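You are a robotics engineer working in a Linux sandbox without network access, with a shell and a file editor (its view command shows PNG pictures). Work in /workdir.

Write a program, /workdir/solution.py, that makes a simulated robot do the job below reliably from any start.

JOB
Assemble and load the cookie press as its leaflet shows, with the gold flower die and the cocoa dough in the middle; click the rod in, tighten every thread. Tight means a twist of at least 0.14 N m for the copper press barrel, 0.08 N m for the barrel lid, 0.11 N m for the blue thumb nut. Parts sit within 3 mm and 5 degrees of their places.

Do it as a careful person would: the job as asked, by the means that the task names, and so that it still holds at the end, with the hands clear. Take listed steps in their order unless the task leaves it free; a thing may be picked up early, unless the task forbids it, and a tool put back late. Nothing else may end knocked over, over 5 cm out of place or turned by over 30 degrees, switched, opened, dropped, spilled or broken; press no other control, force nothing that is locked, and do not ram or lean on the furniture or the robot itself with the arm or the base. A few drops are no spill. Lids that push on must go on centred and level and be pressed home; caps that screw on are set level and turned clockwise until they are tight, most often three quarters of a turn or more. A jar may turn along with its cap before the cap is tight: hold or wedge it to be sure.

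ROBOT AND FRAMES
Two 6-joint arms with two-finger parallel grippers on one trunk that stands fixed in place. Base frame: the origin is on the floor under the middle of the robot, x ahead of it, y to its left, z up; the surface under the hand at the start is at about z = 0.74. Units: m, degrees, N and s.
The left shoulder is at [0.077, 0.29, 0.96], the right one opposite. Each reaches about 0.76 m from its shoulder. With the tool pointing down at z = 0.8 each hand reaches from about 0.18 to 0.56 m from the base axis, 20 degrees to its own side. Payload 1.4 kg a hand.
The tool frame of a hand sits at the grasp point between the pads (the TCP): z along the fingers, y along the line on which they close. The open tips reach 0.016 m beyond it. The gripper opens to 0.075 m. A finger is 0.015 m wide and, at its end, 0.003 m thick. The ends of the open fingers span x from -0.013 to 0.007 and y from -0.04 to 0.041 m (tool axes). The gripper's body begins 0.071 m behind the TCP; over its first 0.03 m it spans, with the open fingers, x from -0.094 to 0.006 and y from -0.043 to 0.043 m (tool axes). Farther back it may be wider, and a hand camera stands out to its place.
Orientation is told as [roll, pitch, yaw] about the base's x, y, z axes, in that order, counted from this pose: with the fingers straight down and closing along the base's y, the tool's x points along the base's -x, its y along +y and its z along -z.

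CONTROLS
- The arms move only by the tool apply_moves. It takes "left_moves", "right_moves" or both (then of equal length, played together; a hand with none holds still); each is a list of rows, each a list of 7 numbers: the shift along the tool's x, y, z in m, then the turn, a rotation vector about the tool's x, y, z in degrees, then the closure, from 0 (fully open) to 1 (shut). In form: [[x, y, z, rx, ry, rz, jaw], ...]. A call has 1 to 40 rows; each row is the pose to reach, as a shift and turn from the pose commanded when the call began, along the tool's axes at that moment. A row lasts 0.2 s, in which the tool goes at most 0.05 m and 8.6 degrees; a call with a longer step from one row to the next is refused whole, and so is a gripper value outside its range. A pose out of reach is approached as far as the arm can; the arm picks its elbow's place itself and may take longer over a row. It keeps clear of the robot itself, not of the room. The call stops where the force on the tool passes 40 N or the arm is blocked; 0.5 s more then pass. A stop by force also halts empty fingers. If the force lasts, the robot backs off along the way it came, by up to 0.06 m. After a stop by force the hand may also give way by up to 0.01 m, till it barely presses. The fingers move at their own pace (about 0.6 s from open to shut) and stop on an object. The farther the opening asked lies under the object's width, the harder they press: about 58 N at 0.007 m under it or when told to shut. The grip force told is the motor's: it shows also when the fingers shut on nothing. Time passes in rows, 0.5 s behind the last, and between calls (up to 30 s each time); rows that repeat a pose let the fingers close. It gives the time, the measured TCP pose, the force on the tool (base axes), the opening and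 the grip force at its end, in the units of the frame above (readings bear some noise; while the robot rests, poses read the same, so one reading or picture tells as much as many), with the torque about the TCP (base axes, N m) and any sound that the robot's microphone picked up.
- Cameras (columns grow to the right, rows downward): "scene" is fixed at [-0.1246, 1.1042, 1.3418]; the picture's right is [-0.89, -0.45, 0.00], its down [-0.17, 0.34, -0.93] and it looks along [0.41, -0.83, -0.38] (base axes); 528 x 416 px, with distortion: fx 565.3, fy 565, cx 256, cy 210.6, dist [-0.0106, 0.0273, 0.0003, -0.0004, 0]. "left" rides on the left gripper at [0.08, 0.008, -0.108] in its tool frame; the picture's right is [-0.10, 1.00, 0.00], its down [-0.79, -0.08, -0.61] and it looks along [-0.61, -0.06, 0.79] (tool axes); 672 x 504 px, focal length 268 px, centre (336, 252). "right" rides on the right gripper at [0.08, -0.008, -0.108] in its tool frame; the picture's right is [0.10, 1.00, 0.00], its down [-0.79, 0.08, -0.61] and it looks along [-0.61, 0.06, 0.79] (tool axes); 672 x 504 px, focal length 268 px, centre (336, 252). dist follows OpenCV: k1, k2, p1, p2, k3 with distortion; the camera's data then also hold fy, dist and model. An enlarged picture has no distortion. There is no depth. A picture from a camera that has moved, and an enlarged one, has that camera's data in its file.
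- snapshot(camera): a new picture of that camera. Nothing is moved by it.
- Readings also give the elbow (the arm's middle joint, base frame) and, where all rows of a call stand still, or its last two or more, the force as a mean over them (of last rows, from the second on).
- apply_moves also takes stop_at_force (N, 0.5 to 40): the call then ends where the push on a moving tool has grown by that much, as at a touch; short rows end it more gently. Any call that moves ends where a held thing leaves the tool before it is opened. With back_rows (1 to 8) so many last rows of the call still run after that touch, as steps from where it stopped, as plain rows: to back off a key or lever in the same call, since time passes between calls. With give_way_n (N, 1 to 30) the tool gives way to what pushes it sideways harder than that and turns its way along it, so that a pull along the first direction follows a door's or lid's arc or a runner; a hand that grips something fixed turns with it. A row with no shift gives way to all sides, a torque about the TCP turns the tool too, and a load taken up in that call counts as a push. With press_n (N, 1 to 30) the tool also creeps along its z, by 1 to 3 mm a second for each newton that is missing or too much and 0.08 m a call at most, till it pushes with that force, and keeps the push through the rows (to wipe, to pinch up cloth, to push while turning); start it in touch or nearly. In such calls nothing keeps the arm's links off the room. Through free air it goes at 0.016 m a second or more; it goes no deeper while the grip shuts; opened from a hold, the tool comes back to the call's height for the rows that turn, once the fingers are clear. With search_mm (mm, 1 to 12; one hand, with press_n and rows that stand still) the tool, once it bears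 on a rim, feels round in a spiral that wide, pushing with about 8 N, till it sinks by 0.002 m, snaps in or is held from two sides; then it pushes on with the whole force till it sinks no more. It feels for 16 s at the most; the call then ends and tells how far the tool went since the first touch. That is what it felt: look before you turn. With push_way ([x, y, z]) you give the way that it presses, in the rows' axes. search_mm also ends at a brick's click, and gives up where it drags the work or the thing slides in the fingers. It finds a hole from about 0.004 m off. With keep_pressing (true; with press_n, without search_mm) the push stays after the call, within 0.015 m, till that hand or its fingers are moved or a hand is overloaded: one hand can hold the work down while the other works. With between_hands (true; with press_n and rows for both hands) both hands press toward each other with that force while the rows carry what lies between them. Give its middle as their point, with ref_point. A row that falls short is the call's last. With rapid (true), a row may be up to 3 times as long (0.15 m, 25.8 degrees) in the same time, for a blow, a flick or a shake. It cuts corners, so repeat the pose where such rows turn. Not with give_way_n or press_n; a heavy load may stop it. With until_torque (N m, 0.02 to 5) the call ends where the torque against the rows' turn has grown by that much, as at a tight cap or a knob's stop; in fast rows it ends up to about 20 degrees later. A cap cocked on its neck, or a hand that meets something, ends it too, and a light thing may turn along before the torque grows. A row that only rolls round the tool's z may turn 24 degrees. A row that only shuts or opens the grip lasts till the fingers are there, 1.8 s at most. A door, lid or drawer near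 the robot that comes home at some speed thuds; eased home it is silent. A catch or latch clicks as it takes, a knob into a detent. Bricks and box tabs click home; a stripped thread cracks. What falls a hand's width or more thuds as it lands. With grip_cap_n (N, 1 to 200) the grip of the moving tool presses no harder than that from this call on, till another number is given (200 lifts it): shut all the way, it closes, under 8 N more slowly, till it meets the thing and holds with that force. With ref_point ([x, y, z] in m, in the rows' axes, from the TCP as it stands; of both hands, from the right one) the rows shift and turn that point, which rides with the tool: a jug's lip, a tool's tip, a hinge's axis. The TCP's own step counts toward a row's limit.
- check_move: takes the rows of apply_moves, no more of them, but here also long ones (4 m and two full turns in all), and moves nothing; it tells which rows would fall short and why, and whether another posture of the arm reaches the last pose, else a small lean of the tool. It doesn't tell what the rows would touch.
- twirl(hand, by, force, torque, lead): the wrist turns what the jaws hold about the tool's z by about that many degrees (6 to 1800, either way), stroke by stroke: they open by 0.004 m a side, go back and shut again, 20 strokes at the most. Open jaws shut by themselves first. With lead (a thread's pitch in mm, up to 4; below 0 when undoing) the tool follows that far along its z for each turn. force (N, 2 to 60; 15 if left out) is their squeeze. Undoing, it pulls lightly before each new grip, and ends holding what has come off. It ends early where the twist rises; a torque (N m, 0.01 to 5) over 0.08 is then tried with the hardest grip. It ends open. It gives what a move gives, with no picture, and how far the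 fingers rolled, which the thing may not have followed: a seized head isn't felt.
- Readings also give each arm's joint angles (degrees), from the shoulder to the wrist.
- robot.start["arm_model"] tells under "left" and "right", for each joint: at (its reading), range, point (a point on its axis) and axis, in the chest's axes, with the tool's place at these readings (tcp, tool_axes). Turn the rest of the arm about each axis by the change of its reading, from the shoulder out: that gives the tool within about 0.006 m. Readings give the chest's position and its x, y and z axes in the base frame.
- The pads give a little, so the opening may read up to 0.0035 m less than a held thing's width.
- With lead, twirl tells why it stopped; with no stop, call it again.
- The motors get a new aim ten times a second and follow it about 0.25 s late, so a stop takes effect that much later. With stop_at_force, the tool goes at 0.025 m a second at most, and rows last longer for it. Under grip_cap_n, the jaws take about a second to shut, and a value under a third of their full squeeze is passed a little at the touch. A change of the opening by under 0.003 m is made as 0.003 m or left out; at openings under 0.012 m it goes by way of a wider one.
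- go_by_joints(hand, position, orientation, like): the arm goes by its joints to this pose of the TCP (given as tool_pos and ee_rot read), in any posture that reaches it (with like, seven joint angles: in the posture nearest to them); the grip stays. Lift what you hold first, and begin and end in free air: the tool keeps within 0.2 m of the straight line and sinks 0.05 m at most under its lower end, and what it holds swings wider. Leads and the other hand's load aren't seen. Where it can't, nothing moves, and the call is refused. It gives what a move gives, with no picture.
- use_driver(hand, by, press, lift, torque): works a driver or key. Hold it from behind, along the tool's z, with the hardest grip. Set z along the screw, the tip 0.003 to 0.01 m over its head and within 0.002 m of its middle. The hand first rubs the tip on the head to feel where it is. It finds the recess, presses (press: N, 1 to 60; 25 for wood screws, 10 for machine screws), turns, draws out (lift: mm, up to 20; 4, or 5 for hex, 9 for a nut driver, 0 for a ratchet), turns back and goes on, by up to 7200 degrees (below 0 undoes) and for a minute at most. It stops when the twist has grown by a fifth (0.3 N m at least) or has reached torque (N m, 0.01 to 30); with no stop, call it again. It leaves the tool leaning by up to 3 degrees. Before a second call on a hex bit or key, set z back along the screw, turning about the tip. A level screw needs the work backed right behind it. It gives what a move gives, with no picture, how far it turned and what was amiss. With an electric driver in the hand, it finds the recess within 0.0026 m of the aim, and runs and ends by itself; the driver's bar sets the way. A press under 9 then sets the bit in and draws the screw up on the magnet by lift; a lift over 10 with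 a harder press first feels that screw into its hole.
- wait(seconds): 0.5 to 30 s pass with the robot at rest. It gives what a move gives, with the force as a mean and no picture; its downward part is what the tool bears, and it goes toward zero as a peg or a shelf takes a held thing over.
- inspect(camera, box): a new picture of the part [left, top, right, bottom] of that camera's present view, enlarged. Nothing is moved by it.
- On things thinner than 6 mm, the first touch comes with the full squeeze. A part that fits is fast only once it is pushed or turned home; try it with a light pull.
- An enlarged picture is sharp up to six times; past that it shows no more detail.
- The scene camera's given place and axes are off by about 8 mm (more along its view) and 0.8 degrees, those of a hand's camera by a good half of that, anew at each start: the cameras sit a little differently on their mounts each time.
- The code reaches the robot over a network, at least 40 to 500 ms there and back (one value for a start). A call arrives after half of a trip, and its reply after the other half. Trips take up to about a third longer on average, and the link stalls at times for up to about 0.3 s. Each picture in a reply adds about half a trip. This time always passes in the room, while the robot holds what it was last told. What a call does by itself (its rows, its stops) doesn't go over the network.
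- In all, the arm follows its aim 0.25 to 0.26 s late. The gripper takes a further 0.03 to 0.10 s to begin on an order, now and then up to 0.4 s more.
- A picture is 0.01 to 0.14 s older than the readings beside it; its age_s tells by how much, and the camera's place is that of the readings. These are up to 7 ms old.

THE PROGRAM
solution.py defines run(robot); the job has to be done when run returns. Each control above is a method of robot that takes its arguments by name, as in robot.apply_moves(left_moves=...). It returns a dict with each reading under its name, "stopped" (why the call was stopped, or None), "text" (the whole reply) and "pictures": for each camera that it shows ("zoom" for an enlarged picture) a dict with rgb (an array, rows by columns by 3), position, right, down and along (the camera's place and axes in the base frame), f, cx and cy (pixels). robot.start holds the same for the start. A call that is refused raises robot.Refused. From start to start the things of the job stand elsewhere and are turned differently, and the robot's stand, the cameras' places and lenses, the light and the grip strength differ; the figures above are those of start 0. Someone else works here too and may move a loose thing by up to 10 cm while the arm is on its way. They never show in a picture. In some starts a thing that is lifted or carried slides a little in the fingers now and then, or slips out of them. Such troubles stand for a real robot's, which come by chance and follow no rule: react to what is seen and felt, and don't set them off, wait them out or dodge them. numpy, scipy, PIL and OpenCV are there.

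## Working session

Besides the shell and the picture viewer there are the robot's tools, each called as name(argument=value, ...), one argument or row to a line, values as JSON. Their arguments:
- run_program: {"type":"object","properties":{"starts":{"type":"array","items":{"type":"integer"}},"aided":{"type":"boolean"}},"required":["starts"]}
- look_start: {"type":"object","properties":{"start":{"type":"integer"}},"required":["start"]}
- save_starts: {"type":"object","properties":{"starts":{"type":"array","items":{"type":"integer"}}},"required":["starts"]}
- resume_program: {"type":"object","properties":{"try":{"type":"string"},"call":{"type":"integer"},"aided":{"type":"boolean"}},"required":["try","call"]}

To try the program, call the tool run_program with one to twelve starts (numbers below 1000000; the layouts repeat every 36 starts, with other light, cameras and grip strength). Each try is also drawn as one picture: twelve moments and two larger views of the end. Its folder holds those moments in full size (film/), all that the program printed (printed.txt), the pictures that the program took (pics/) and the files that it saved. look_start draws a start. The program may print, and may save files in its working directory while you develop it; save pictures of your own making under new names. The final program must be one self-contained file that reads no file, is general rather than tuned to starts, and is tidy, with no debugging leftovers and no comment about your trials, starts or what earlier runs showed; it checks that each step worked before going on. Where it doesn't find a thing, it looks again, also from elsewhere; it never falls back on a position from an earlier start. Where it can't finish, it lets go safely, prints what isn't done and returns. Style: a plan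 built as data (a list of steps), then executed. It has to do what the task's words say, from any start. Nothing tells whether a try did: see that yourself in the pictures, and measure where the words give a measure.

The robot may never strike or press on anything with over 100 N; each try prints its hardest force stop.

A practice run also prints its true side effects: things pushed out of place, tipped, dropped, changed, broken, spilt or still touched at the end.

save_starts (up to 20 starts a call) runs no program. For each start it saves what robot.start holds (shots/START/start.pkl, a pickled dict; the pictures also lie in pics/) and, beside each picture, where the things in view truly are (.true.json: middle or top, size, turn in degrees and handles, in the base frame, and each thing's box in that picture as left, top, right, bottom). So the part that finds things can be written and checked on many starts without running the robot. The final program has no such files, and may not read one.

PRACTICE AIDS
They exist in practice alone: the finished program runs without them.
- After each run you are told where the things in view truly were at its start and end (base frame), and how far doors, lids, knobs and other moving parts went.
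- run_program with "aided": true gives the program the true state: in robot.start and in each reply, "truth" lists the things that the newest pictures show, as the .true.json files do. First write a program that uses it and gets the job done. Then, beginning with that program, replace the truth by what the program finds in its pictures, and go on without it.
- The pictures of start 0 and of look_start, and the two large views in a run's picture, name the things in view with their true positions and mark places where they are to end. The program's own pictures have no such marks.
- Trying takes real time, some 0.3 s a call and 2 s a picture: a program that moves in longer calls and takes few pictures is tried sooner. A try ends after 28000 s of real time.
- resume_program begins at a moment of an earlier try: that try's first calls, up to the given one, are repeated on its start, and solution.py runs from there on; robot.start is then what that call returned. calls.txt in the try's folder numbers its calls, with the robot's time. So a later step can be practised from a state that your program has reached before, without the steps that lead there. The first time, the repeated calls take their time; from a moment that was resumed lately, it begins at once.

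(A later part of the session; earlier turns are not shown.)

```bash
cd /workdir && cat src/arm.py src/world.py
```

```text
TABLE = 0.74
FINGER = np.array([(6.5, 0, 15.7), (-4.6, 0, 15.8), (-16.9, 0, 2.2), (-34.6, 0, -24.9), (6.45, 2.5, 15.25), (7.6, 6.6, -13.2),
                   (9.3, 20, -49.7), (6.1, 1.7, 15.8), (7, 0, -50), (-50, 0, -50), (-4.6, 2.5, 15.3), (-45, 18, -50)])
FINGER_BALLS = np.array([(5, 1.5, 14.5, 1.5), (-3, 1.5, 14.5, 1.5), (4.5, 2, 7, 2.5), (-9, 2, 7, 2), (4, 2.5, -2, 3),
                         (-17, 2, -2, 2.5), (4, 3.5, -15, 4), (-12, 3.5, -15, 4), (-27, 3, -15, 4), (1, 7, -32, 7),
                         (-22, 7, -32, 7), (-44, 5, -32, 6), (-3, 11, -52, 11), (-35, 11, -52, 11), (-62, 8, -48, 9),
                         (-92, 8, -58, 9)]) / 1000
HAND_BALLS = np.array([(x, y, -86, 15) for x in (-9, -44, -79) for y in (-28, 0, 28)]
                      + [(-44, 0, -122, 32), (-44, 0, -160, 34), (15, 0, -118, 14), (50, 0, -122, 14),
                         (88, 0, -121, 26)]) / 1000
FRICTION = np.radians([0.2, 0.8, 0.5, 0.2, 0.22, 0.22])
SCATTER = np.radians([0.06, 0.17, 0.3, 0.13, 0.05, 0.1])
STIFFNESS = np.array([80, 80, 80, 10, 10, 10])
FULL_GRIP = 200


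class Trouble(Exception):
    """A step did not go as it should."""


class Lines(Block):
    """Edges that hide nothing."""

    def hides(self, points, eye):
        return np.zeros(len(points), bool)


class Arm:
    """One arm with its camera. Joint angles q and poses are true ones: the readings plus the offsets found."""

    def __init__(self, robot, side):
        start = robot.start
        self.robot, self.side = robot, side
        self.sign = 1 if side == "left" else -1
        self.chain = Chain(start["arm_model"][side], pose(start["chest position"], np.array(start["chest axes"]).T))
        self.base = self.chain.points[0] * [1, 1, 0]
        self.offsets = np.zeros(6)
        self.note(start)
        along, right = unit([-0.6095, -0.06 * self.sign, 0.7905]), unit([-0.098 * self.sign, 0.9952, 0])
        self.mount = self.told_mount = camera_pose({"position": [0.0798, 0.008 * self.sign, -0.1077], "right": right,
                                                    "down": np.cross(along, right), "along": along})
        self.aim, self.adrift = self.reading, False
        self.friction, self.sag, self.way = FRICTION.copy(), np.zeros(6), np.zeros(6)
        self.doubt = np.array([np.diag([0.004, 0.25 * friction]) ** 2 for friction in FRICTION])
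        self.jaw, self.held = 0.0, None
        self.fingers = [Block(FINGER * [1, s, 1]) for s in (-1, 1)]

    def note(self, reply):
        told = {key[len(self.side) + 1:]: value for key, value in reply.items() if key.startswith(self.side + "_")}
        self.reading = self.chain.solve(pose(told["tool_pos"], hand_axes(*told["ee_rot"][::-1])))[0]
        self.width, self.squeeze = told["width"], told["grasp_force"]
        self.force, self.torque = np.array(told.get("mean force", told["ft_force"])), np.array(told["torque"])
        self.stopped, self.text = reply["stopped"], reply["text"]

    @property
    def q(self):
        return self.reading + self.offsets

    @property
    def tool(self):
        return self.chain.forward(self.q)

    def finger_solids(self):
        tool = self.tool
        return [(finger, tool @ pose([0, s * self.width / 2, 0])) for finger, s in zip(self.fingers, (-1, 1))]

    def balls(self, q, width=None):
        """Centres [..., n, 3] and radii of balls that cover the hand, wrist and arm."""
        links = self.chain.links(q)
        tool = links[..., 5, :, :] @ self.chain.tool
        half = np.array([0, (self.width if width is None else width) / 2, 0, 0])
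        hand = np.vstack([FINGER_BALLS + half, (FINGER_BALLS + half) * [1, -1, 1, 1], HAND_BALLS])
        centres = [np.einsum("...ij,nj->...ni", tool[..., :3, :3], hand[:, :3]) + tool[..., None, :3, 3]]
        p = self.chain.points
        on_links = [(1, p[1:2] + np.outer([0.5, 0.75, 1], p[2] - p[1])), (2, p[2:3] + np.outer([0.25, 0.5, 0.75, 1], p[3] - p[2])),
                    (3, np.array([p[4] + 0.02 * unit(p[4] - self.chain.wrist)]))]
        for link, points in on_links:
            T = links[..., link, :, :]
            centres.append(np.einsum("...ij,nj->...ni", T[..., :3, :3], points) + T[..., None, :3, 3])
        return np.concatenate(centres, -2), np.r_[hand[:, 3], np.full(8, 0.042)]

    def send(self, aims, **options):
        """Play commanded joint angles as rows."""
        tools = self.chain.forward(np.vstack([self.aim, aims]))
        counts = [int(max(np.divide(gap(a, b), (0.048, 8.4))) / (3 if options.get("rapid") else 1)) + 1 for a, b in zip(tools, tools[1:])]
        aims = np.vstack([np.linspace(a, b, n + 1)[1:] for a, b, n in zip(np.vstack([self.aim, aims]), aims, counts)])
        for first in range(0, len(aims), 40):
            part = aims[first:first + 40]
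            steps = inv(self.chain.forward(self.aim)) @ self.chain.forward(part)
            rows = np.c_[steps[:, :3, 3], np.degrees(rotvec(steps[:, :3, :3])), np.full(len(part), self.jaw)]
            self.note(self.robot.apply_moves(**{self.side + "_moves": rows.tolist()}, **options))
            self.aim = part[-1]
            if self.stopped or "press_n" in options or "give_way_n" in options:
                self.lose_aim()
                break

    def lose_aim(self):
        self.aim, self.adrift, self.way = self.reading + self.sag, True, np.zeros(6)
        self.doubt[:, 0, 0] += 1e-4

    def regain_aim(self):
        if self.adrift:
            T = self.chain.forward(self.reading)
            self.note(self.robot.go_by_joints(hand=self.side, position=T[:3, 3].tolist(), orientation=rpy(T[:3, :3]).tolist()))
            self.aim, self.adrift, self.sag, self.way = self.chain.solve(T)[0], False, np.zeros(6), np.zeros(6)

    def follow(self, path, speed, steady=False, learn=True, push=0.0, **options):
        """Move along joint angles at a speed in m a row, leading each joint by its friction and by a downward push in N."""
        path = np.vstack([self.q, path])
        tools = self.chain.forward(path)
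        shift = np.linalg.norm(np.diff(tools[:, :3, 3], axis=0), axis=1)
        turn = np.linalg.norm(rotvec(np.swapaxes(tools[:-1, :3, :3], 1, 2) @ tools[1:, :3, :3]), axis=1)
        turn = np.maximum(turn, np.abs(np.diff(path, axis=0)).max(1))
        rows = np.r_[0, np.cumsum(np.maximum(shift / speed, turn / min(0.4 if options.get("rapid") else 0.14 if steady else 0.1, 5 * speed)) + 1e-9)]
        count = int(rows[-1] * (1 if steady else 1.5)) + (1 if steady else 2)
        share = np.arange(count + 1) / count
        share = share if steady else share ** 2 * (3 - 2 * share)
        goals = np.stack([np.interp(share * rows[-1], rows, joint) for joint in path.T], 1)
        aims, mark, way = [], goals[0], np.zeros(6)
        for goal in goals[1:]:
            moves = np.abs(goal - mark) > 5e-4
            way, mark = np.where(moves, np.sign(goal - mark), way), np.where(moves, goal, mark)
            aims.append(goal - self.offsets + self.sag + self.friction * way + (self.bearing(goal, (0, 0, 0), push) if push else 0))
        before, self.way = self.reading, way
        self.send(np.array(aims), **options)
        self.doubt[:, 0, 0] += 1e-4 * shift.sum() + 1e-7
        if learn and not (self.stopped or options or push):
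            surprise = np.clip(self.aim - self.reading - self.sag - self.friction * way, -0.02, 0.02)
            stuck = np.abs(self.reading - before) < 5e-4
            surprise = np.where(stuck, np.abs(goals[-1] - goals[0]).clip(0, 0.003) * way, surprise)
            self.learn(surprise, np.abs(mark - goals[0]) > 5e-4, 0.002 + 0.06 * speed)

    def learn(self, surprise, moved, noise):
        """A Kalman step for each joint's sag and friction, from how far it ended off its expected place."""
        effect = np.stack([moved, self.way * moved], 1)
        spread = np.einsum("jab,jb->ja", self.doubt, effect)
        gain = spread / (np.sum(spread * effect, 1) + noise ** 2)[:, None]
        self.doubt -= gain[:, :, None] * spread[:, None]
        self.sag = self.sag + gain[:, 0] * surprise
        self.friction = np.clip(self.friction + gain[:, 1] * surprise, 0.3 * FRICTION, 2.5 * FRICTION)

    def line(self, goal, start=None):
        """Joint angles along the straight way to a pose."""
        start = self.tool if start is None else start
        shift, turn = gap(start, goal)
        count = int(max(shift / 0.004, turn / 2)) + 1
        path, room = self.chain.solve(np.array([between(start, goal, (k + 1) / count) for k in range(count)]))
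        if room[-1] < -0.02:
            raise Trouble(f"the {self.side} arm cannot reach there")
        return path

    def slide(self, goal, within=None, point=(0, 0, 0), speed=0.008):
        """Go straight to a pose; with within, correct until a point of the tool is that near."""
        if gap(self.tool, goal)[0] > 0.004 or gap(self.tool, goal)[1] > 1.5:
            self.follow(self.line(goal), speed)
            self.expect_free()
        for attempt in range(8 if within else 0):
            if np.linalg.norm(self.miss(goal, point)) < within * (1 + attempt / 6):
                break
            self.nudge(goal, point)

    def miss(self, goal, point, q=None):
        """How far a point of the tool is from where it should be, with the tool's turn counted as a length."""
        tool = self.chain.forward(self.q if q is None else q)
        return np.r_[apply(goal, point) - apply(tool, point), 0.04 * rotvec(goal[:3, :3] @ tool[:3, :3].T)]

    def nudge(self, goal, point):
        """Correct a small miss with the joints that do it with the least scatter."""
        miss = self.miss(goal, point)
        J = np.array([(miss - self.miss(goal, point, self.q + 1e-4 * joint)) / 1e-4 for joint in np.eye(6)]).T
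        choices = []
        for used in np.array(list(np.ndindex((2,) * 6))[1:]):
            step = np.linalg.lstsq(J * used, miss, rcond=1e-6)[0] * used
            choices.append((np.sum((J @ step - miss) ** 2) + np.sum((J * SCATTER * used) ** 2), step))
        self.follow([self.q + min(choices, key=lambda choice: choice[0])[1]], 0.01, steady=True)
        self.expect_free()

    def bearing(self, q, point, force):
        """How far each joint has to be aimed beyond its place for a point of the tool to push down with a force."""
        heights = apply(np.eye(4), [apply(T, point) for T in self.chain.forward(np.vstack([q, q + 1e-4 * np.eye(6)]))])[:, 2]
        return -force * (heights[1:] - heights[0]) / 1e-4 / STIFFNESS

    def expect_free(self):
        if self.stopped:
            raise Trouble(f"the {self.side} arm was stopped: {self.stopped}")

    def relax(self):
        """Aim each joint at where it is, so that it rests in the middle of its friction."""
        if self.way.any():
            self.way = np.zeros(6)
            self.send(np.array([self.reading + self.sag]))

    def set_jaw(self, opening, force=None):
        """Open to a width, or shut (opening 0) with a force."""
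        self.relax()
        self.jaw = float(np.clip(1 - opening / 0.0751, 0, 1))
        self.doubt[:, 0, 0] += 1e-5
        self.send(np.array([self.aim] * 2), **({} if force is None else {"grip_cap_n": force}))

    def pinch(self, width):
        """Hold something brittle with a few newtons, closing on it a millimetre farther at each try.

        The jaws go by whole millimetres, and squeeze hard if they end short of what was asked: so ask a little less."""
        aim = width + 0.0001
        for _ in range(3):
            self.set_jaw(width + 0.006, FULL_GRIP)
            aim = self.width - math.floor((self.width - aim + 0.001) * 1000) / 1000
            self.jaw = 1 - (aim + 0.00035) / 0.0751
            self.send(np.array([self.aim]))
            if self.squeeze > 0.9:
                return
            aim -= 0.0005

    def picture(self, points=None):
        """A new picture, enlarged round the points if any are given; T is the camera's pose."""
        box = None
        if points is not None:
            seen = apply(inv(self.tool @ self.mount), points)
            pixels = 267.6 * seen[:, :2] / np.maximum(seen[:, 2:], 0.02) + [336, 252]
            low, high = np.clip(pixels.min(0), 0, [672, 504]), np.clip(pixels.max(0), 0, [672, 504])
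            size = np.array([4, 3]) * int(np.clip(np.max((high - low) / [4, 3]) + 1, 28, 168))
            corner = np.clip((low + high - size) / 2, 0, [672, 504] - size).astype(int)
            box = [*corner.tolist(), *(corner + size).tolist()] if size[0] < 600 else None
        if box:
            data = self.robot.inspect(camera=self.side, box=box)["pictures"]["zoom"]
        else:
            data = self.robot.snapshot(camera=self.side)["pictures"][self.side]
        return self.adopt(data)

    def adopt(self, data):
        self.reading = self.chain.solve(camera_pose(data) @ inv(self.told_mount))[0]
        picture = Picture(data)
        picture.arm, picture.reading, picture.T = self, self.reading, self.tool @ self.mount
        picture.fingers = [(shape, inv(picture.T) @ T) for shape, T in self.finger_solids()]
        return picture

    def find_mount(self, picture):
        """Place the camera on the hand by the edges of the open fingers."""
        body = []
        for s in (-1, 1):
            v = FINGER * [1, s, 1] + [0, s * self.width * 500, 0]
            lines = [(0.9 * v[a] + 0.1 * v[b], 0.1 * v[a] + 0.9 * v[b]) for a, b in ((0, 1), (1, 2), (2, 3), (4, 5), (5, 6))]
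            body.append((Lines(v, lines + [(v[7] - [0, 0.4, 0], v[7] + [0, 0.4, 0])]), np.eye(4)))
        guess = inv(self.told_mount)
        fit = locate(picture, body, guess, pose(axes=guess[:3, :3]), [0.005] * 3 + [0.008] * 3)
        if fit is None or fit.support < 0.5:
            return False
        self.mount = inv(fit.T)
        return True


def camera_pose(data):
    u, _, v = np.linalg.svd(np.array([data["right"], data["down"], data["along"]]).T)
    return pose(data["position"], u @ v)


class Thing:
    """Something on the table: a list of (shape, pose) pairs and the pose T of the whole."""

    def __init__(self, name, shapes, T=None):
        self.name, self.T = name, T
        self.body = [(shape, np.eye(4)) for shape in shapes]
        self.grip = None

    def solids(self, T=None):
        T = self.T if T is None else T
        return [(shape, T @ at) for shape, at in self.body]

    def corners(self, T=None):
        return np.vstack([apply(at, shape.corners) for shape, at in self.solids(T)])

    def middle(self, T=None):
        corners = self.corners(T)
        return (corners.min(0) + corners.max(0)) / 2

    def distance(self, points):
        return np.min([shape.distance(apply(inv(at), points)) for shape, at in self.solids()], 0)


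class World:
    """What the robot knows of the table, and moves that keep clear of it."""

    def __init__(self, robot):
        self.robot = robot
        self.left, self.right = self.arms = [Arm(robot, "left"), Arm(robot, "right")]
        self.things = []
        self.shelf = Thing("shelf", [SHELF], np.eye(4))

    def other(self, arm):
        return self.right if arm is self.left else self.left

    def standing(self):
        return [thing for thing in self.things if thing.T is not None and thing.grip is None]

    def clearance(self, arm, q, width=None, load=None, ignore=(), both=True):
        """Least distance of the arm, and of a load (thing, grip), from everything else, for each posture in q."""
        centres, radii = arm.balls(q, width)
        room = np.minimum((centres[..., 2] - radii - TABLE + 0.006).min(-1),
                          (self.shelf.distance(centres[..., :-8, :]) - radii[:-8]).min(-1))
        load = load or (arm.held and (arm.held, arm.held.grip))
        if load:
            tool = arm.chain.forward(q)
            corners = load[0].corners(load[1])
            corners = np.einsum("...ij,nj->...ni", tool[..., :3, :3], corners) + tool[..., None, :3, 3]
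            room = np.minimum(room, corners[..., 2].min(-1) - TABLE + 0.02)
            centres, radii = np.concatenate([centres, corners], -2), np.r_[radii, np.zeros(corners.shape[-2])]
        for thing in self.standing():
            if thing not in ignore and not (load and thing is load[0]):
                corners = thing.corners()
                near = np.all((centres > corners.min(0) - 0.08) & (centres < corners.max(0) + 0.08), -1)
                distance = np.full(near.shape, 0.08)
                distance[near] = thing.distance(centres[near])
                room = np.minimum(room, (distance - radii).min(-1))
        if both:
            theirs, sizes = self.other(arm).balls(self.other(arm).q)
            large = radii > 0.003
            apart = np.linalg.norm(centres[..., large, None, :] - theirs[sizes > 0.003], axis=-1)
            room = np.minimum(room, (apart - radii[large, None] - sizes[sizes > 0.003]).min((-1, -2)) - 0.005)
        return room

    def travel(self, arm, goal, speed=0.035):
        """Go to a pose by the joints, rising over whatever is in the way."""
        end, room = arm.chain.solve(goal)
        if room < -0.02:
            raise Trouble(f"the {arm.side} arm cannot reach there")
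        ends = self.clearance(arm, np.array([arm.q, end]))
        lifts = np.radians([(0, 0, 0, 0, 0, 0), (0, -8, 0, 4, 0, 0), (0, -8, -8, 12, 0, 0), (0, -18, 0, 6, 0, 0),
                            (0, -18, -14, 20, 0, 0), (0, -30, 0, 5, 0, 0), (0, -30, -20, 20, 0, 0), (0, -45, -10, 10, 0, 0)])
        low, high = arm.chain.low + 0.03, arm.chain.high - 0.03
        best = None
        for a, b in sorted(np.ndindex(len(lifts), len(lifts)), key=lambda ab: (max(ab), sum(ab))):
            via = [arm.q, np.clip(arm.q + lifts[a], low, high), np.clip(end + lifts[b], low, high), end]
            path = np.vstack([np.linspace(p, n, int(np.abs(n - p).max() / 0.035) + 2)[1:] for p, n in zip(via, via[1:])])
            at = arm.chain.forward(path)[:, :3, 3]
            gone = np.cumsum(np.linalg.norm(np.diff(at, axis=0, prepend=[arm.tool[:3, 3]]), axis=1))
            wanted = np.minimum(np.minimum(ends[0] + 0.15 * gone, ends[1] + 0.15 * (gone[-1] - gone)) - 0.002, 0.022)
            lack = (wanted - self.clearance(arm, path)).max()
            if best is None or lack < best[0]:
                best = lack, path
            if lack <= 0:
                break
        if best[0] > 0.012:
            raise Trouble(f"the {arm.side} arm has no free way")
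        if arm.adrift and ends[0] > 0.012:
            arm.regain_aim()
        arm.follow(best[1], speed)
        arm.expect_free()
        if arm.adrift and ends[1] > 0.012:
            arm.regain_aim()
            arm.follow([end], speed)

    def park(self, arm):
        goal = pose(arm.base + 0.25 * heading(25 * arm.sign) + 0.98 * UP, hand_axes(25 * arm.sign))
        if gap(arm.tool, goal)[0] > 0.03:
            self.travel(arm, goal)

    def covers(self, picture, thing):
        """Solids that may hide a part of the thing, in the camera's frame."""
        back = inv(picture.T)
        pixels = picture.project(apply(back, thing.corners(self.pose_of(thing))))
        found = list(picture.fingers)
        for other in self.things:
            if other is not thing and other.T is not None:
                for shape, T in other.solids(back @ self.pose_of(other)):
                    theirs = picture.project(apply(T, shape.corners))
                    if np.all(theirs.max(0) > pixels.min(0) - 8) and np.all(theirs.min(0) < pixels.max(0) + 8):
                        found.append((shape, T))
        other = self.other(picture.arm)
        return found + [(shape, back @ T) for shape, T in other.finger_solids() + self.shelf.solids()]

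    def pose_of(self, thing):
        for arm in self.arms:
            if arm.held is thing:
                thing.T = arm.tool @ thing.grip
        return thing.T

    def find(self, picture, thing, spread, axes=np.eye(3), guess=None, count=3):
        """Fit a thing near where it should be; spread is along and about the axes. The fit's T is in the base frame."""
        guess = self.pose_of(thing) if guess is None else guess
        back = inv(picture.T)
        fit = locate(picture, thing.body, back @ guess, back @ pose(thing.middle(guess), axes), spread,
                     self.covers(picture, thing), count)
        if fit:
            fit.T = picture.T @ fit.T
        return fit

    def calibrate(self, sightings):
        """Joint offsets and the things' places from sightings: (picture, thing, its middle in the camera's frame)."""
        things = list({id(thing): thing for _, thing, _ in sightings}.values())
        which = np.array([things.index(thing) for _, thing, _ in sightings])
        side = np.array([self.arms.index(picture.arm) for picture, _, _ in sightings])
        readings = np.array([picture.reading for picture, _, _ in sightings])
        seen = np.array([point for _, _, point in sightings])
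        middles = np.array([thing.middle() for thing in things])
        sizes = np.array([np.ptp(thing.corners(), axis=0).max() for thing in things])[which]
        far = np.linalg.norm(seen, axis=1)
        mounts = [arm.mount for arm in self.arms]

        def errors(x):
            places = middles + np.c_[x[18:].reshape(-1, 2), np.zeros(len(things))]
            miss = np.zeros(seen.shape)
            for k, arm in enumerate(self.arms):
                T = arm.chain.forward(readings[side == k] + x[9 * k:9 * k + 6]) @ pose(axes=rot(x[9 * k + 6:9 * k + 9])) @ mounts[k]
                miss[side == k] = np.einsum("nji,nj->ni", T[:, :3, :3], places[which[side == k]] - T[:, :3, 3]) - seen[side == k]
            deep = np.sum(miss * seen, 1) / far
            across = (miss - deep[:, None] * seen / far[:, None]) / (0.0005 + 0.002 * far[:, None])
            return np.r_[across.ravel(), deep / (0.001 + 0.0015 * far ** 2 / sizes)], x[:18] / np.tile([0.035] * 6 + [0.004] * 3, 2)

        x = np.r_[self.left.offsets, np.zeros(3), self.right.offsets, np.zeros(3), np.zeros(2 * len(things))]
        for scale in (20, 5, 2, 1.5):
            weights = 1 / np.sqrt(1 + (errors(x)[0] / scale) ** 2)
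            x = optimize.least_squares(lambda x: np.concatenate([e * w for e, w in zip(errors(x), (weights, 1))]), x,
                                       x_scale=0.01, max_nfev=8).x
        for k, arm in enumerate(self.arms):
            arm.offsets, arm.mount = x[9 * k:9 * k + 6], pose(axes=rot(x[9 * k + 6:9 * k + 9])) @ mounts[k]
        for thing, shift in zip(things, x[18:].reshape(-1, 2)):
            thing.T = shifted(thing.T, [*shift, 0])
        for picture, _, _ in sightings:
            picture.T = picture.arm.chain.forward(picture.reading + picture.arm.offsets) @ picture.arm.mount
        return np.median(np.abs(errors(x)[0]))
```

```bash
cd /workdir && cat src/hands.py exp/dev.py exp/common.py mk.py dv.py
```

```text
SURVEY = np.array([(1.0, 23, 80, 78, 90, 0), (0.7, 40, 63, 76, 100, -55), (-0.3, 46, 58, 76, 90, 55), (0.2, 45, 54, 72, 82, 0),
                   (-0.8, 29, 74, 76, 90, -18), (-0.9, 45, 60, 80, 75, -95), (0.6, 34, 76, 80, 105, 93),
                   (-0.1, 20, 88, 84, 90, 0)])
ON_TABLE = np.array([0.004, 0.004, 0.0012, 0.004, 0.004, 0.004])
IN_HAND = np.array([0.002, 0.0006, 0.002, 0.012, 0.03, 0.01])
SLIPPED = np.array([0.008, 0.002, 0.008, 0.03, 0.15, 0.03])


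def survey_postures(arm):
    middle, spread = (20, 35) if arm.sign > 0 else (42, 22)
    return np.radians(np.c_[middle + spread * SURVEY[:, 0], SURVEY[:, 1:]])


def upright_grasps(thing, part, yaws, leans):
    """Tool poses, in an upright part's frame, with the lowest corner of the fingers at the part's tip height."""
    grasps = []
    for lean in leans:
        for yaw in yaws:
            axes = hand_axes(yaw, -lean)
            pad = np.array([0.001 + 0.003 * math.sin(math.radians(lean)), 0, 0.012])
            lowest = (FINGER[:4] @ axes[2]).min() / 1000
            grasps.append(pose([*-(axes @ pad)[:2], part.tip - lowest], axes))
    return np.array(grasps)


def spun(T, degrees):
    """The pose turned about the upright through its origin by each of the angles."""
    return np.array([turned(T, UP * math.radians(angle), T[:3, 3]) for angle in degrees])


class Hands:
    """Taking, carrying and setting down."""

    def __init__(self, world):
        self.world = world

    def awkwardness(self, arm, tools, rise, width, load=None, ignore=()):
        """A cost for each tool pose, and for the pose that much above it; infinite where either is out of the question."""
        both = np.stack([tools, tools + pose(rise * UP) - np.eye(4)])
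        q, room = arm.chain.solve(both)
        cost = np.full(len(tools), np.inf)
        fit = np.flatnonzero(room.min(0) > 0.035)
        if len(fit):
            clear = self.world.clearance(arm, q[:, fit], width, load, ignore, both=False).min(0)
            lean = np.degrees(np.arccos(-tools[fit, 2, 2].clip(-1, 1)))
            camera = apply(inv(self.world.shelf.T), (both[1, fit] @ arm.mount)[:, :3, 3])
            cost[fit] = np.where(clear > 0.002, (lean / 20) ** 2 + 0.02 / (clear + 0.002) + 0.15 / room.min(0)[fit]
                                 + 0.3 * q[0, fit, 5] ** 2 + 0.7 * (q[0, fit, 4] - math.pi / 2) ** 2
                                 + 100 * np.maximum(0.18 - camera[:, 0], 0), np.inf)
        return cost

    def spot(self, arm, thing, spread=ON_TABLE):
        picture = arm.picture(self.frame(thing, 2.5 * spread[0]))
        fit = self.world.find(picture, thing, spread)
        if fit is None or fit.support < 0.3:
            raise Trouble(f"the {thing.name} is not where it was")
        thing.T = fit.T

    def frame(self, thing, margin):
        corners = thing.corners(self.world.pose_of(thing))
        return corners + margin * unit(corners - corners.mean(0))

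    def take(self, arm, thing, grasp, rise, force=None):
        part = PARTS[thing.name]
        arm.jaw = 1 - part.opening / 0.0751
        self.world.travel(arm, shifted(thing.T @ grasp, rise * UP))
        self.spot(arm, thing)
        arm.slide(thing.T @ grasp, within=0.0008, point=(0, 0, 0.012))
        if part.force:
            arm.set_jaw(0, force or part.force)
        else:
            arm.pinch(part.width)
        grip = inv(arm.tool) @ thing.T
        middle = apply(grip, apply(grasp, [0, 0, 0.012]))
        thing.grip, arm.held = shifted(grip, [0, -middle[1], 0]), thing
        if abs(arm.width + 0.0015 - part.width) > 0.004:
            raise Trouble(f"the fingers did not close on the {thing.name}")

    def feel(self, arm, picture):
        """Measure how the held part lies in the fingers."""
        thing = arm.held
        fit = self.world.find(picture, thing, IN_HAND, arm.tool[:3, :3])
        if fit is None or fit.support < 0.5:
            fits = [fit, self.world.find(picture, thing, SLIPPED, arm.tool[:3, :3], count=8)]
            fit = max(filter(None, fits), key=lambda fit: fit.support, default=None)
        if fit is None or fit.support < 0.3:
            raise Trouble(f"the {thing.name} is not in the fingers")
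        thing.grip = inv(arm.tool) @ fit.T

    def let_go(self, arm, rise, gap=0.012):
        thing = arm.held
        self.world.pose_of(thing)
        arm.set_jaw(PARTS[thing.name].width + gap)
        arm.held = thing.grip = None
        arm.slide(shifted(arm.tool, rise * UP), speed=0.012)

    def lower(self, arm, depth, push=0.004, step=0.006):
        """Go down by up to depth, in steps, until the hand lags by push. Gives the way left."""
        top = arm.tool
        for gone in np.linspace(0, depth, int(depth / step) + 2)[1:]:
            arm.follow(arm.line(shifted(top, -gone * UP)), 0.003, learn=False)
            if arm.stopped or apply(arm.tool, [0, 0, 0])[2] - (top[2, 3] - gone) > push:
                break
        return arm.tool[2, 3] - (top[2, 3] - depth)

    def centre(self, arm, press, height, within=0.0006):
        """Bring the held part, upright, over the press's axis with its bottom at a height, by looking at both."""
        thing = arm.held
        for _ in range(7):
            picture = arm.picture(np.vstack([self.frame(thing, 0.004), self.frame(press, 0.006)]))
            self.feel(arm, picture)
            fit = self.world.find(picture, press, ON_TABLE * [0.6, 0.6, 1, 1, 1, 1])
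            if fit is None or fit.support < 0.3:
                raise Trouble("the press is not where it was")
            press.T = fit.T
            now = self.world.pose_of(thing)
            goal = pose(apply(press.T, [0, 0, height]), rot(swing(now[:3, 2], UP)) @ now[:3, :3])
            miss = goal[:3, 3] - now[:3, 3]
            if np.linalg.norm(miss * [1, 1, 0.3]) < within and gap(goal, now)[1] < 1.0:
                return
            arm.slide(goal @ inv(thing.grip), within=within, point=thing.grip[:3, 3])
        raise Trouble(f"the {thing.name} could not be centred")


def lying_grasps(slants):
    """Tool poses across a lying barrel, whose x points down; a slant leans the fingers toward its plain end."""
    pad = spatial.ConvexHull(FINGER[:, [0, 2]] / 1000).equations
    collar = np.array([(x, 0, 0.099) for x in np.linspace(-0.011, 0.011, 5)])
    grasps = []
    for slant in np.radians(slants):
        along = np.array([math.cos(slant), 0, -math.sin(slant)])
        for across in np.array([(0, -1, 0), (0, 1, 0)]):
            for height in (0.072, 0.064, 0.056, 0.048):
                grasp = pose([0, 0, height] - 0.001 * along, np.array([np.cross(across, along), across, along]).T)
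                beside = (apply(inv(grasp), collar)[:, [0, 2]] @ pad[:, :2].T + pad[:, 2]).max(1).min()
                if beside > 0.004 and apply(inv(grasp), BARREL.corners)[:, 2].min() > -0.06:
                    grasps.append(grasp)
                    break
    return np.array(grasps)


import pickle, time, base64, zlib, os
np.set_printoptions(precision=2, suppress=True, linewidth=200)
class Logged:
    def __init__(self, robot):
        self._r = robot; self.Refused = robot.Refused; self.start = robot.start
        self._f = open('log.pkl', 'wb'); self.n = 0; self.truth = robot.start.get('truth')
        self._put('start', {}, robot.start)
    def _put(self, name, kw, r):
        r = dict(r); r['pictures'] = {k: {a: b for a, b in v.items() if a != 'rgb'} for k, v in (r.get('pictures') or {}).items()}
        pickle.dump((self.n, name, kw, r), self._f); self._f.flush()
    def note(self, tag, data):
        pickle.dump((self.n, 'note', tag, data), self._f); self._f.flush()
    def __getattr__(self, name):
        f = getattr(self._r, name)
        def call(**kw):
            t0 = time.time(); r = f(**kw); r['real'] = time.time() - t0; self.n += 1; self._put(name, kw, r); self.truth = r.get('truth', self.truth); return r
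        return call
def say(*a): print('[%d]' % LOG.n, *a)
NAMES = {'cookie press foot': 'foot', 'flower die': 'die', 'star die': 'other die', 'ribbon die': 'other die', 'honey dough round': 'honey',
         'cocoa dough round': 'cocoa', 'press piston': 'piston', 'press handle': 'handle', 'copper press barrel': 'barrel', 'piston rod': 'rod',
         'barrel lid': 'lid', 'blue thumb nut': 'nut', 'dough plate': 'plate', 'rod holder': 'rod holder', 'die holder': 'die holder'}
def true_things(truth):
    out = []; had = set()
    for t in truth:
        n = NAMES.get(t['name']); key = (t['name'], tuple(t['centre']))
        if not n or key in had: continue
        had.add(key)
        th = Thing(n, PARTS[n].shapes if n in PARTS else STANDS[n]); c = np.array(t['centre']); R = rot(UP * math.radians(t['yaw']))
        if n == 'barrel':
            R = R @ rot(UP * math.pi) @ rot([0, math.radians(88.5), 0]); th.T = pose([c[0], c[1], 0.7652] - 0.056 * R[:, 2], R)
        else:
            z = {'die': .76, 'other die': .76, 'honey': .7437, 'cocoa': .7437, 'rod': .748}.get(n, .74)
            th.T = pose([c[0], c[1], z], R)
        out.append(th)
    return out
def tell_truth(*names):
    LOG.snapshot(camera='scene')
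    for t in LOG.truth or []:
        if NAMES.get(t['name']) in names: say('   true', NAMES[t['name']], t['centre'], 'yaw', t['yaw'], 'tilt', t.get('tilt'), t.get('foot_top_z'))
def draw(pic, solids, covers=(), img=None, col=(255, 0, 255)):
    img = pic.rgb.copy() if img is None else img
    o, P, t, g = visible_edges(pic, solids, covers, spacing=6)
    if len(o):
        for x, y in edge_pixels(pic, [T for _, T in solids], o, P, t)[0]: cv2.circle(img, (int(x * 16), int(y * 16)), 14, col, -1, cv2.LINE_AA, 4)
    return img
_find = World.find
def find(self, picture, thing, spread, *a, **kw):
    guess = kw.get('guess'); guess = self.pose_of(thing) if guess is None else guess
    fit = _find(self, picture, thing, spread, *a, **kw)
    if not hasattr(picture, 'n'): picture.n = LOG.n
    LOG.note('find', dict(n=picture.n, name=thing.name, C=picture.T, guess=guess, T=fit and fit.T, support=fit and fit.support, tool=picture.arm.tool, side=picture.arm.side, width=picture.arm.width, spread=spread))
    if fit and picture.zoom > 1.05:
        picture.drawn = draw(picture, thing.solids(inv(picture.T) @ fit.T), self.covers(picture, thing), getattr(picture, 'drawn', None), (0, 255, 0) if thing.grip is not None else (255, 0, 255))
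        cv2.imwrite('fit_%03d.jpg' % picture.n, picture.drawn[..., ::-1])
        if VERBOSE: say('  find', thing.name, 'sup %.2f seen %.0f' % (fit.support, fit.seen * 1000), 'shift', (thing.middle(fit.T) - thing.middle(guess)) * 1000, 'turn', np.degrees(rotvec(fit.T[:3, :3] @ guess[:3, :3].T)))
    return fit
World.find = find
VERBOSE = True
class Saver(pickle.Pickler):
    def persistent_id(self, o):
        if isinstance(o, Logged): return ('robot',)
        if isinstance(o, (Turned, Block, Part)):
            for k, v in globals().items():
                if v is o: return ('global', k)
            for k, v in PARTS.items():
                if v is o: return ('part', k)
        if isinstance(o, Picture): return ('none',)
        if isinstance(o, type) and globals().get(o.__name__) is o and o.__module__ == World.__module__: return ('global', o.__name__)
class Loader(pickle.Unpickler):
    def persistent_load(self, p):
        return LOG if p[0] == 'robot' else None if p[0] == 'none' else PARTS[p[1]] if p[0] == 'part' else globals()[p[1]]
def save_state(job, tag):
    with open('state_%s.pkl' % tag, 'wb') as f: Saver(f, 2).dump((LOG.n, job))
    say('== state', tag, 'real %.0f s' % (time.time() - T0))
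def load_state():
    import io
    n, job = Loader(io.BytesIO(zlib.decompress(base64.b64decode(STATE)))).load(); LOG.n = n
    for arm in job.world.arms:
        if not hasattr(arm, 'doubt'):
            arm.doubt = np.array([np.diag([0.004, 0.25 * friction]) ** 2 for friction in FRICTION]); arm.friction = FRICTION.copy()
    return job
def begin(robot):
    global LOG, T0
    LOG = Logged(robot); T0 = time.time()
    return LOG
_send = Arm.send
def send(self, aims, **options):
    before = self.reading, self.aim, self.adrift
    _send(self, aims, **options)
    LOG.note('send', dict(side=self.side, q0=before[0], aim0=before[1], adrift=before[2], aims=aims, q1=self.reading, options=options, force=self.force, torque=self.torque, held=self.held and self.held.name))
Arm.send = send
def plan(H, arm, thing, grasps, rise, places, rise2, ignore=()):
    part = PARTS[thing.name]
    c1 = H.awkwardness(arm, thing.T @ grasps, rise, part.opening, ignore=(thing,) + tuple(ignore))
    best = None
    for k in np.argsort(c1)[:12]:
        if not np.isfinite(c1[k]): break
        c2 = H.awkwardness(arm, places @ grasps[k], rise2, part.opening, ignore=(thing,) + tuple(ignore))
        if best is None or c1[k] + c2.min() < best[0]: best = c1[k] + c2.min(), grasps[k], places[c2.argmin()]
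    say('plan', thing.name, '%.2f' % best[0], rpy((thing.T @ best[1])[:3, :3]), rpy((best[2] @ best[1])[:3, :3]))
    return best[1:]
def named(W, n): return [t for t in W.things if t.name == n][0]
def heard(arm): return [l for l in arm.text.split('\n') if not l.startswith(('left', 'right', 'chest', 't:', 'truth'))]
def arc(arm, centre, degrees, start=None, drop=0):
    start = arm.tool if start is None else start
    return arm.chain.solve(np.array([shifted(turned(start, -UP * math.radians(a), centre), -UP * drop * a / 360) for a in np.linspace(0, degrees, int(degrees / 3) + 2)[1:]]))[0]
def yaws(*names):
    LOG.snapshot(camera='scene')
    return {NAMES[t['name']]: (t['yaw'], t['foot_top_z'][0], *t['centre'][:2]) for t in LOG.truth or [] if NAMES.get(t['name']) in names}
def over_rod(H, arm, thing, press, rod, D, heights, yaw=None):
    W = H.world
    side = unit((D @ inv(thing.grip))[:3, 1] * [1, 1, 0]) if thing.name == 'handle' else unit((D @ inv(thing.grip))[:3, 0] * [1, 1, 0])
    W.travel(arm, shifted(D, 0.006 * UP - 0.028 * side) @ inv(thing.grip))
    H.feel(arm, arm.picture(H.frame(thing, 0.005)))
    H.spot(arm, rod, np.array([.003, .003, .001, .02, .02, .15]))
    top = apply(rod.T, [0, 0, 0.094]); say('top', (top - press.T[:3, 3]) * 1000, 'yaw', rpy(rod.T[:3, :3] @ FINGERS_DOWN))
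    R = W.pose_of(thing)[:3, :3]; R = rot(swing(R[:, 2], UP)) @ R
    if yaw: R = rot(UP * wrap(angle_about(UP, R[:, 0], rod.T[:3, 0]), math.pi / 2)) @ R
    at = lambda h: pose(top + (h - 0.213) * UP, R) @ inv(thing.grip)
    arm.slide(at(0.219)); arm.slide(at(0.2165), within=0.0006, point=thing.grip[:3, 3])
    for h in heights:
        arm.follow(np.vstack([arm.line(at(h))]), 0.002, learn=False)
        miss = (W.pose_of(thing)[:3, 3] - (at(h) @ thing.grip)[:3, 3]) * 1000
        say('h %.1f' % (h * 1000), miss, arm.force, heard(arm))
        if arm.force[2] > 3.2: break
    arm.picture(H.frame(thing, 0.01))
import sys,base64,zlib
# mk.py exp/file.py [state.pkl]
src=''.join(open(f'/workdir/src/{m}.py').read() for m in open('/workdir/src/ORDER').read().split())
if len(sys.argv)>1:
    src+=open('/workdir/exp/dev.py').read()
    src+='STATE = %r\n'%(base64.b64encode(zlib.compress(open(sys.argv[2],'rb').read())) if len(sys.argv)>2 else None)
    src+=open(sys.argv[1]).read()
compile(src,'solution.py','exec')
open('/workdir/solution.py','w').write(src)
import sys,json,pickle,glob,os,time
for _m in open('/workdir/src/ORDER').read().split(): exec(compile(open(f'/workdir/src/{_m}.py').read(),f'/workdir/src/{_m}.py','exec'))
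_s=open('/workdir/exp/dev.py').read(); exec(_s[_s.index('NAMES ='):_s.index('def tell_truth')]); exec(_s[_s.index('def draw'):_s.index('_find =')])
from PIL import Image
np.set_printoptions(precision=2,suppress=True,linewidth=200)
def picdata(f):
    d=json.load(open(f[:-4]+'.json')); d['rgb']=np.array(Image.open(f).convert('RGB')); return d
def loadpic(f):
    d=picdata(f); p=Picture(d); p.T=camera_pose(d); p.name=f
    return p
def loadlog(run):
    L=[]; f=open(run+'/log.pkl','rb')
    while True:
        try: L.append(pickle.load(f))
        except EOFError: return L
class Fake:
    def __init__(s,run):
        s.L=loadlog(run); s.start=dict(s.L[0][3]); s.start['pictures']={h:picdata(f'{run}/pics/000_{h}.png') for h in ('left','right')}
def savemont(imgs,out='v/a.png',cols=3,scale=1):
    if scale!=1: imgs=[cv2.resize(i,None,fx=scale,fy=scale,interpolation=cv2.INTER_AREA) for i in imgs]
    h=max(i.shape[0] for i in imgs); w=max(i.shape[1] for i in imgs); rows=(len(imgs)+cols-1)//cols
    M=np.zeros((h*rows,w*cols,3),np.uint8)
    for k,i in enumerate(imgs): M[(k//cols)*h:(k//cols)*h+i.shape[0],(k%cols)*w:(k%cols)*w+i.shape[1]]=i
    Image.fromarray(M).save(out)
class Loader(pickle.Unpickler):
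    def persistent_load(self, p):
        return None if p[0] in('robot','none') else PARTS[p[1]] if p[0] == 'part' else globals()[p[1]]
def loadstate(f): return Loader(open(f,'rb')).load()[1]
```

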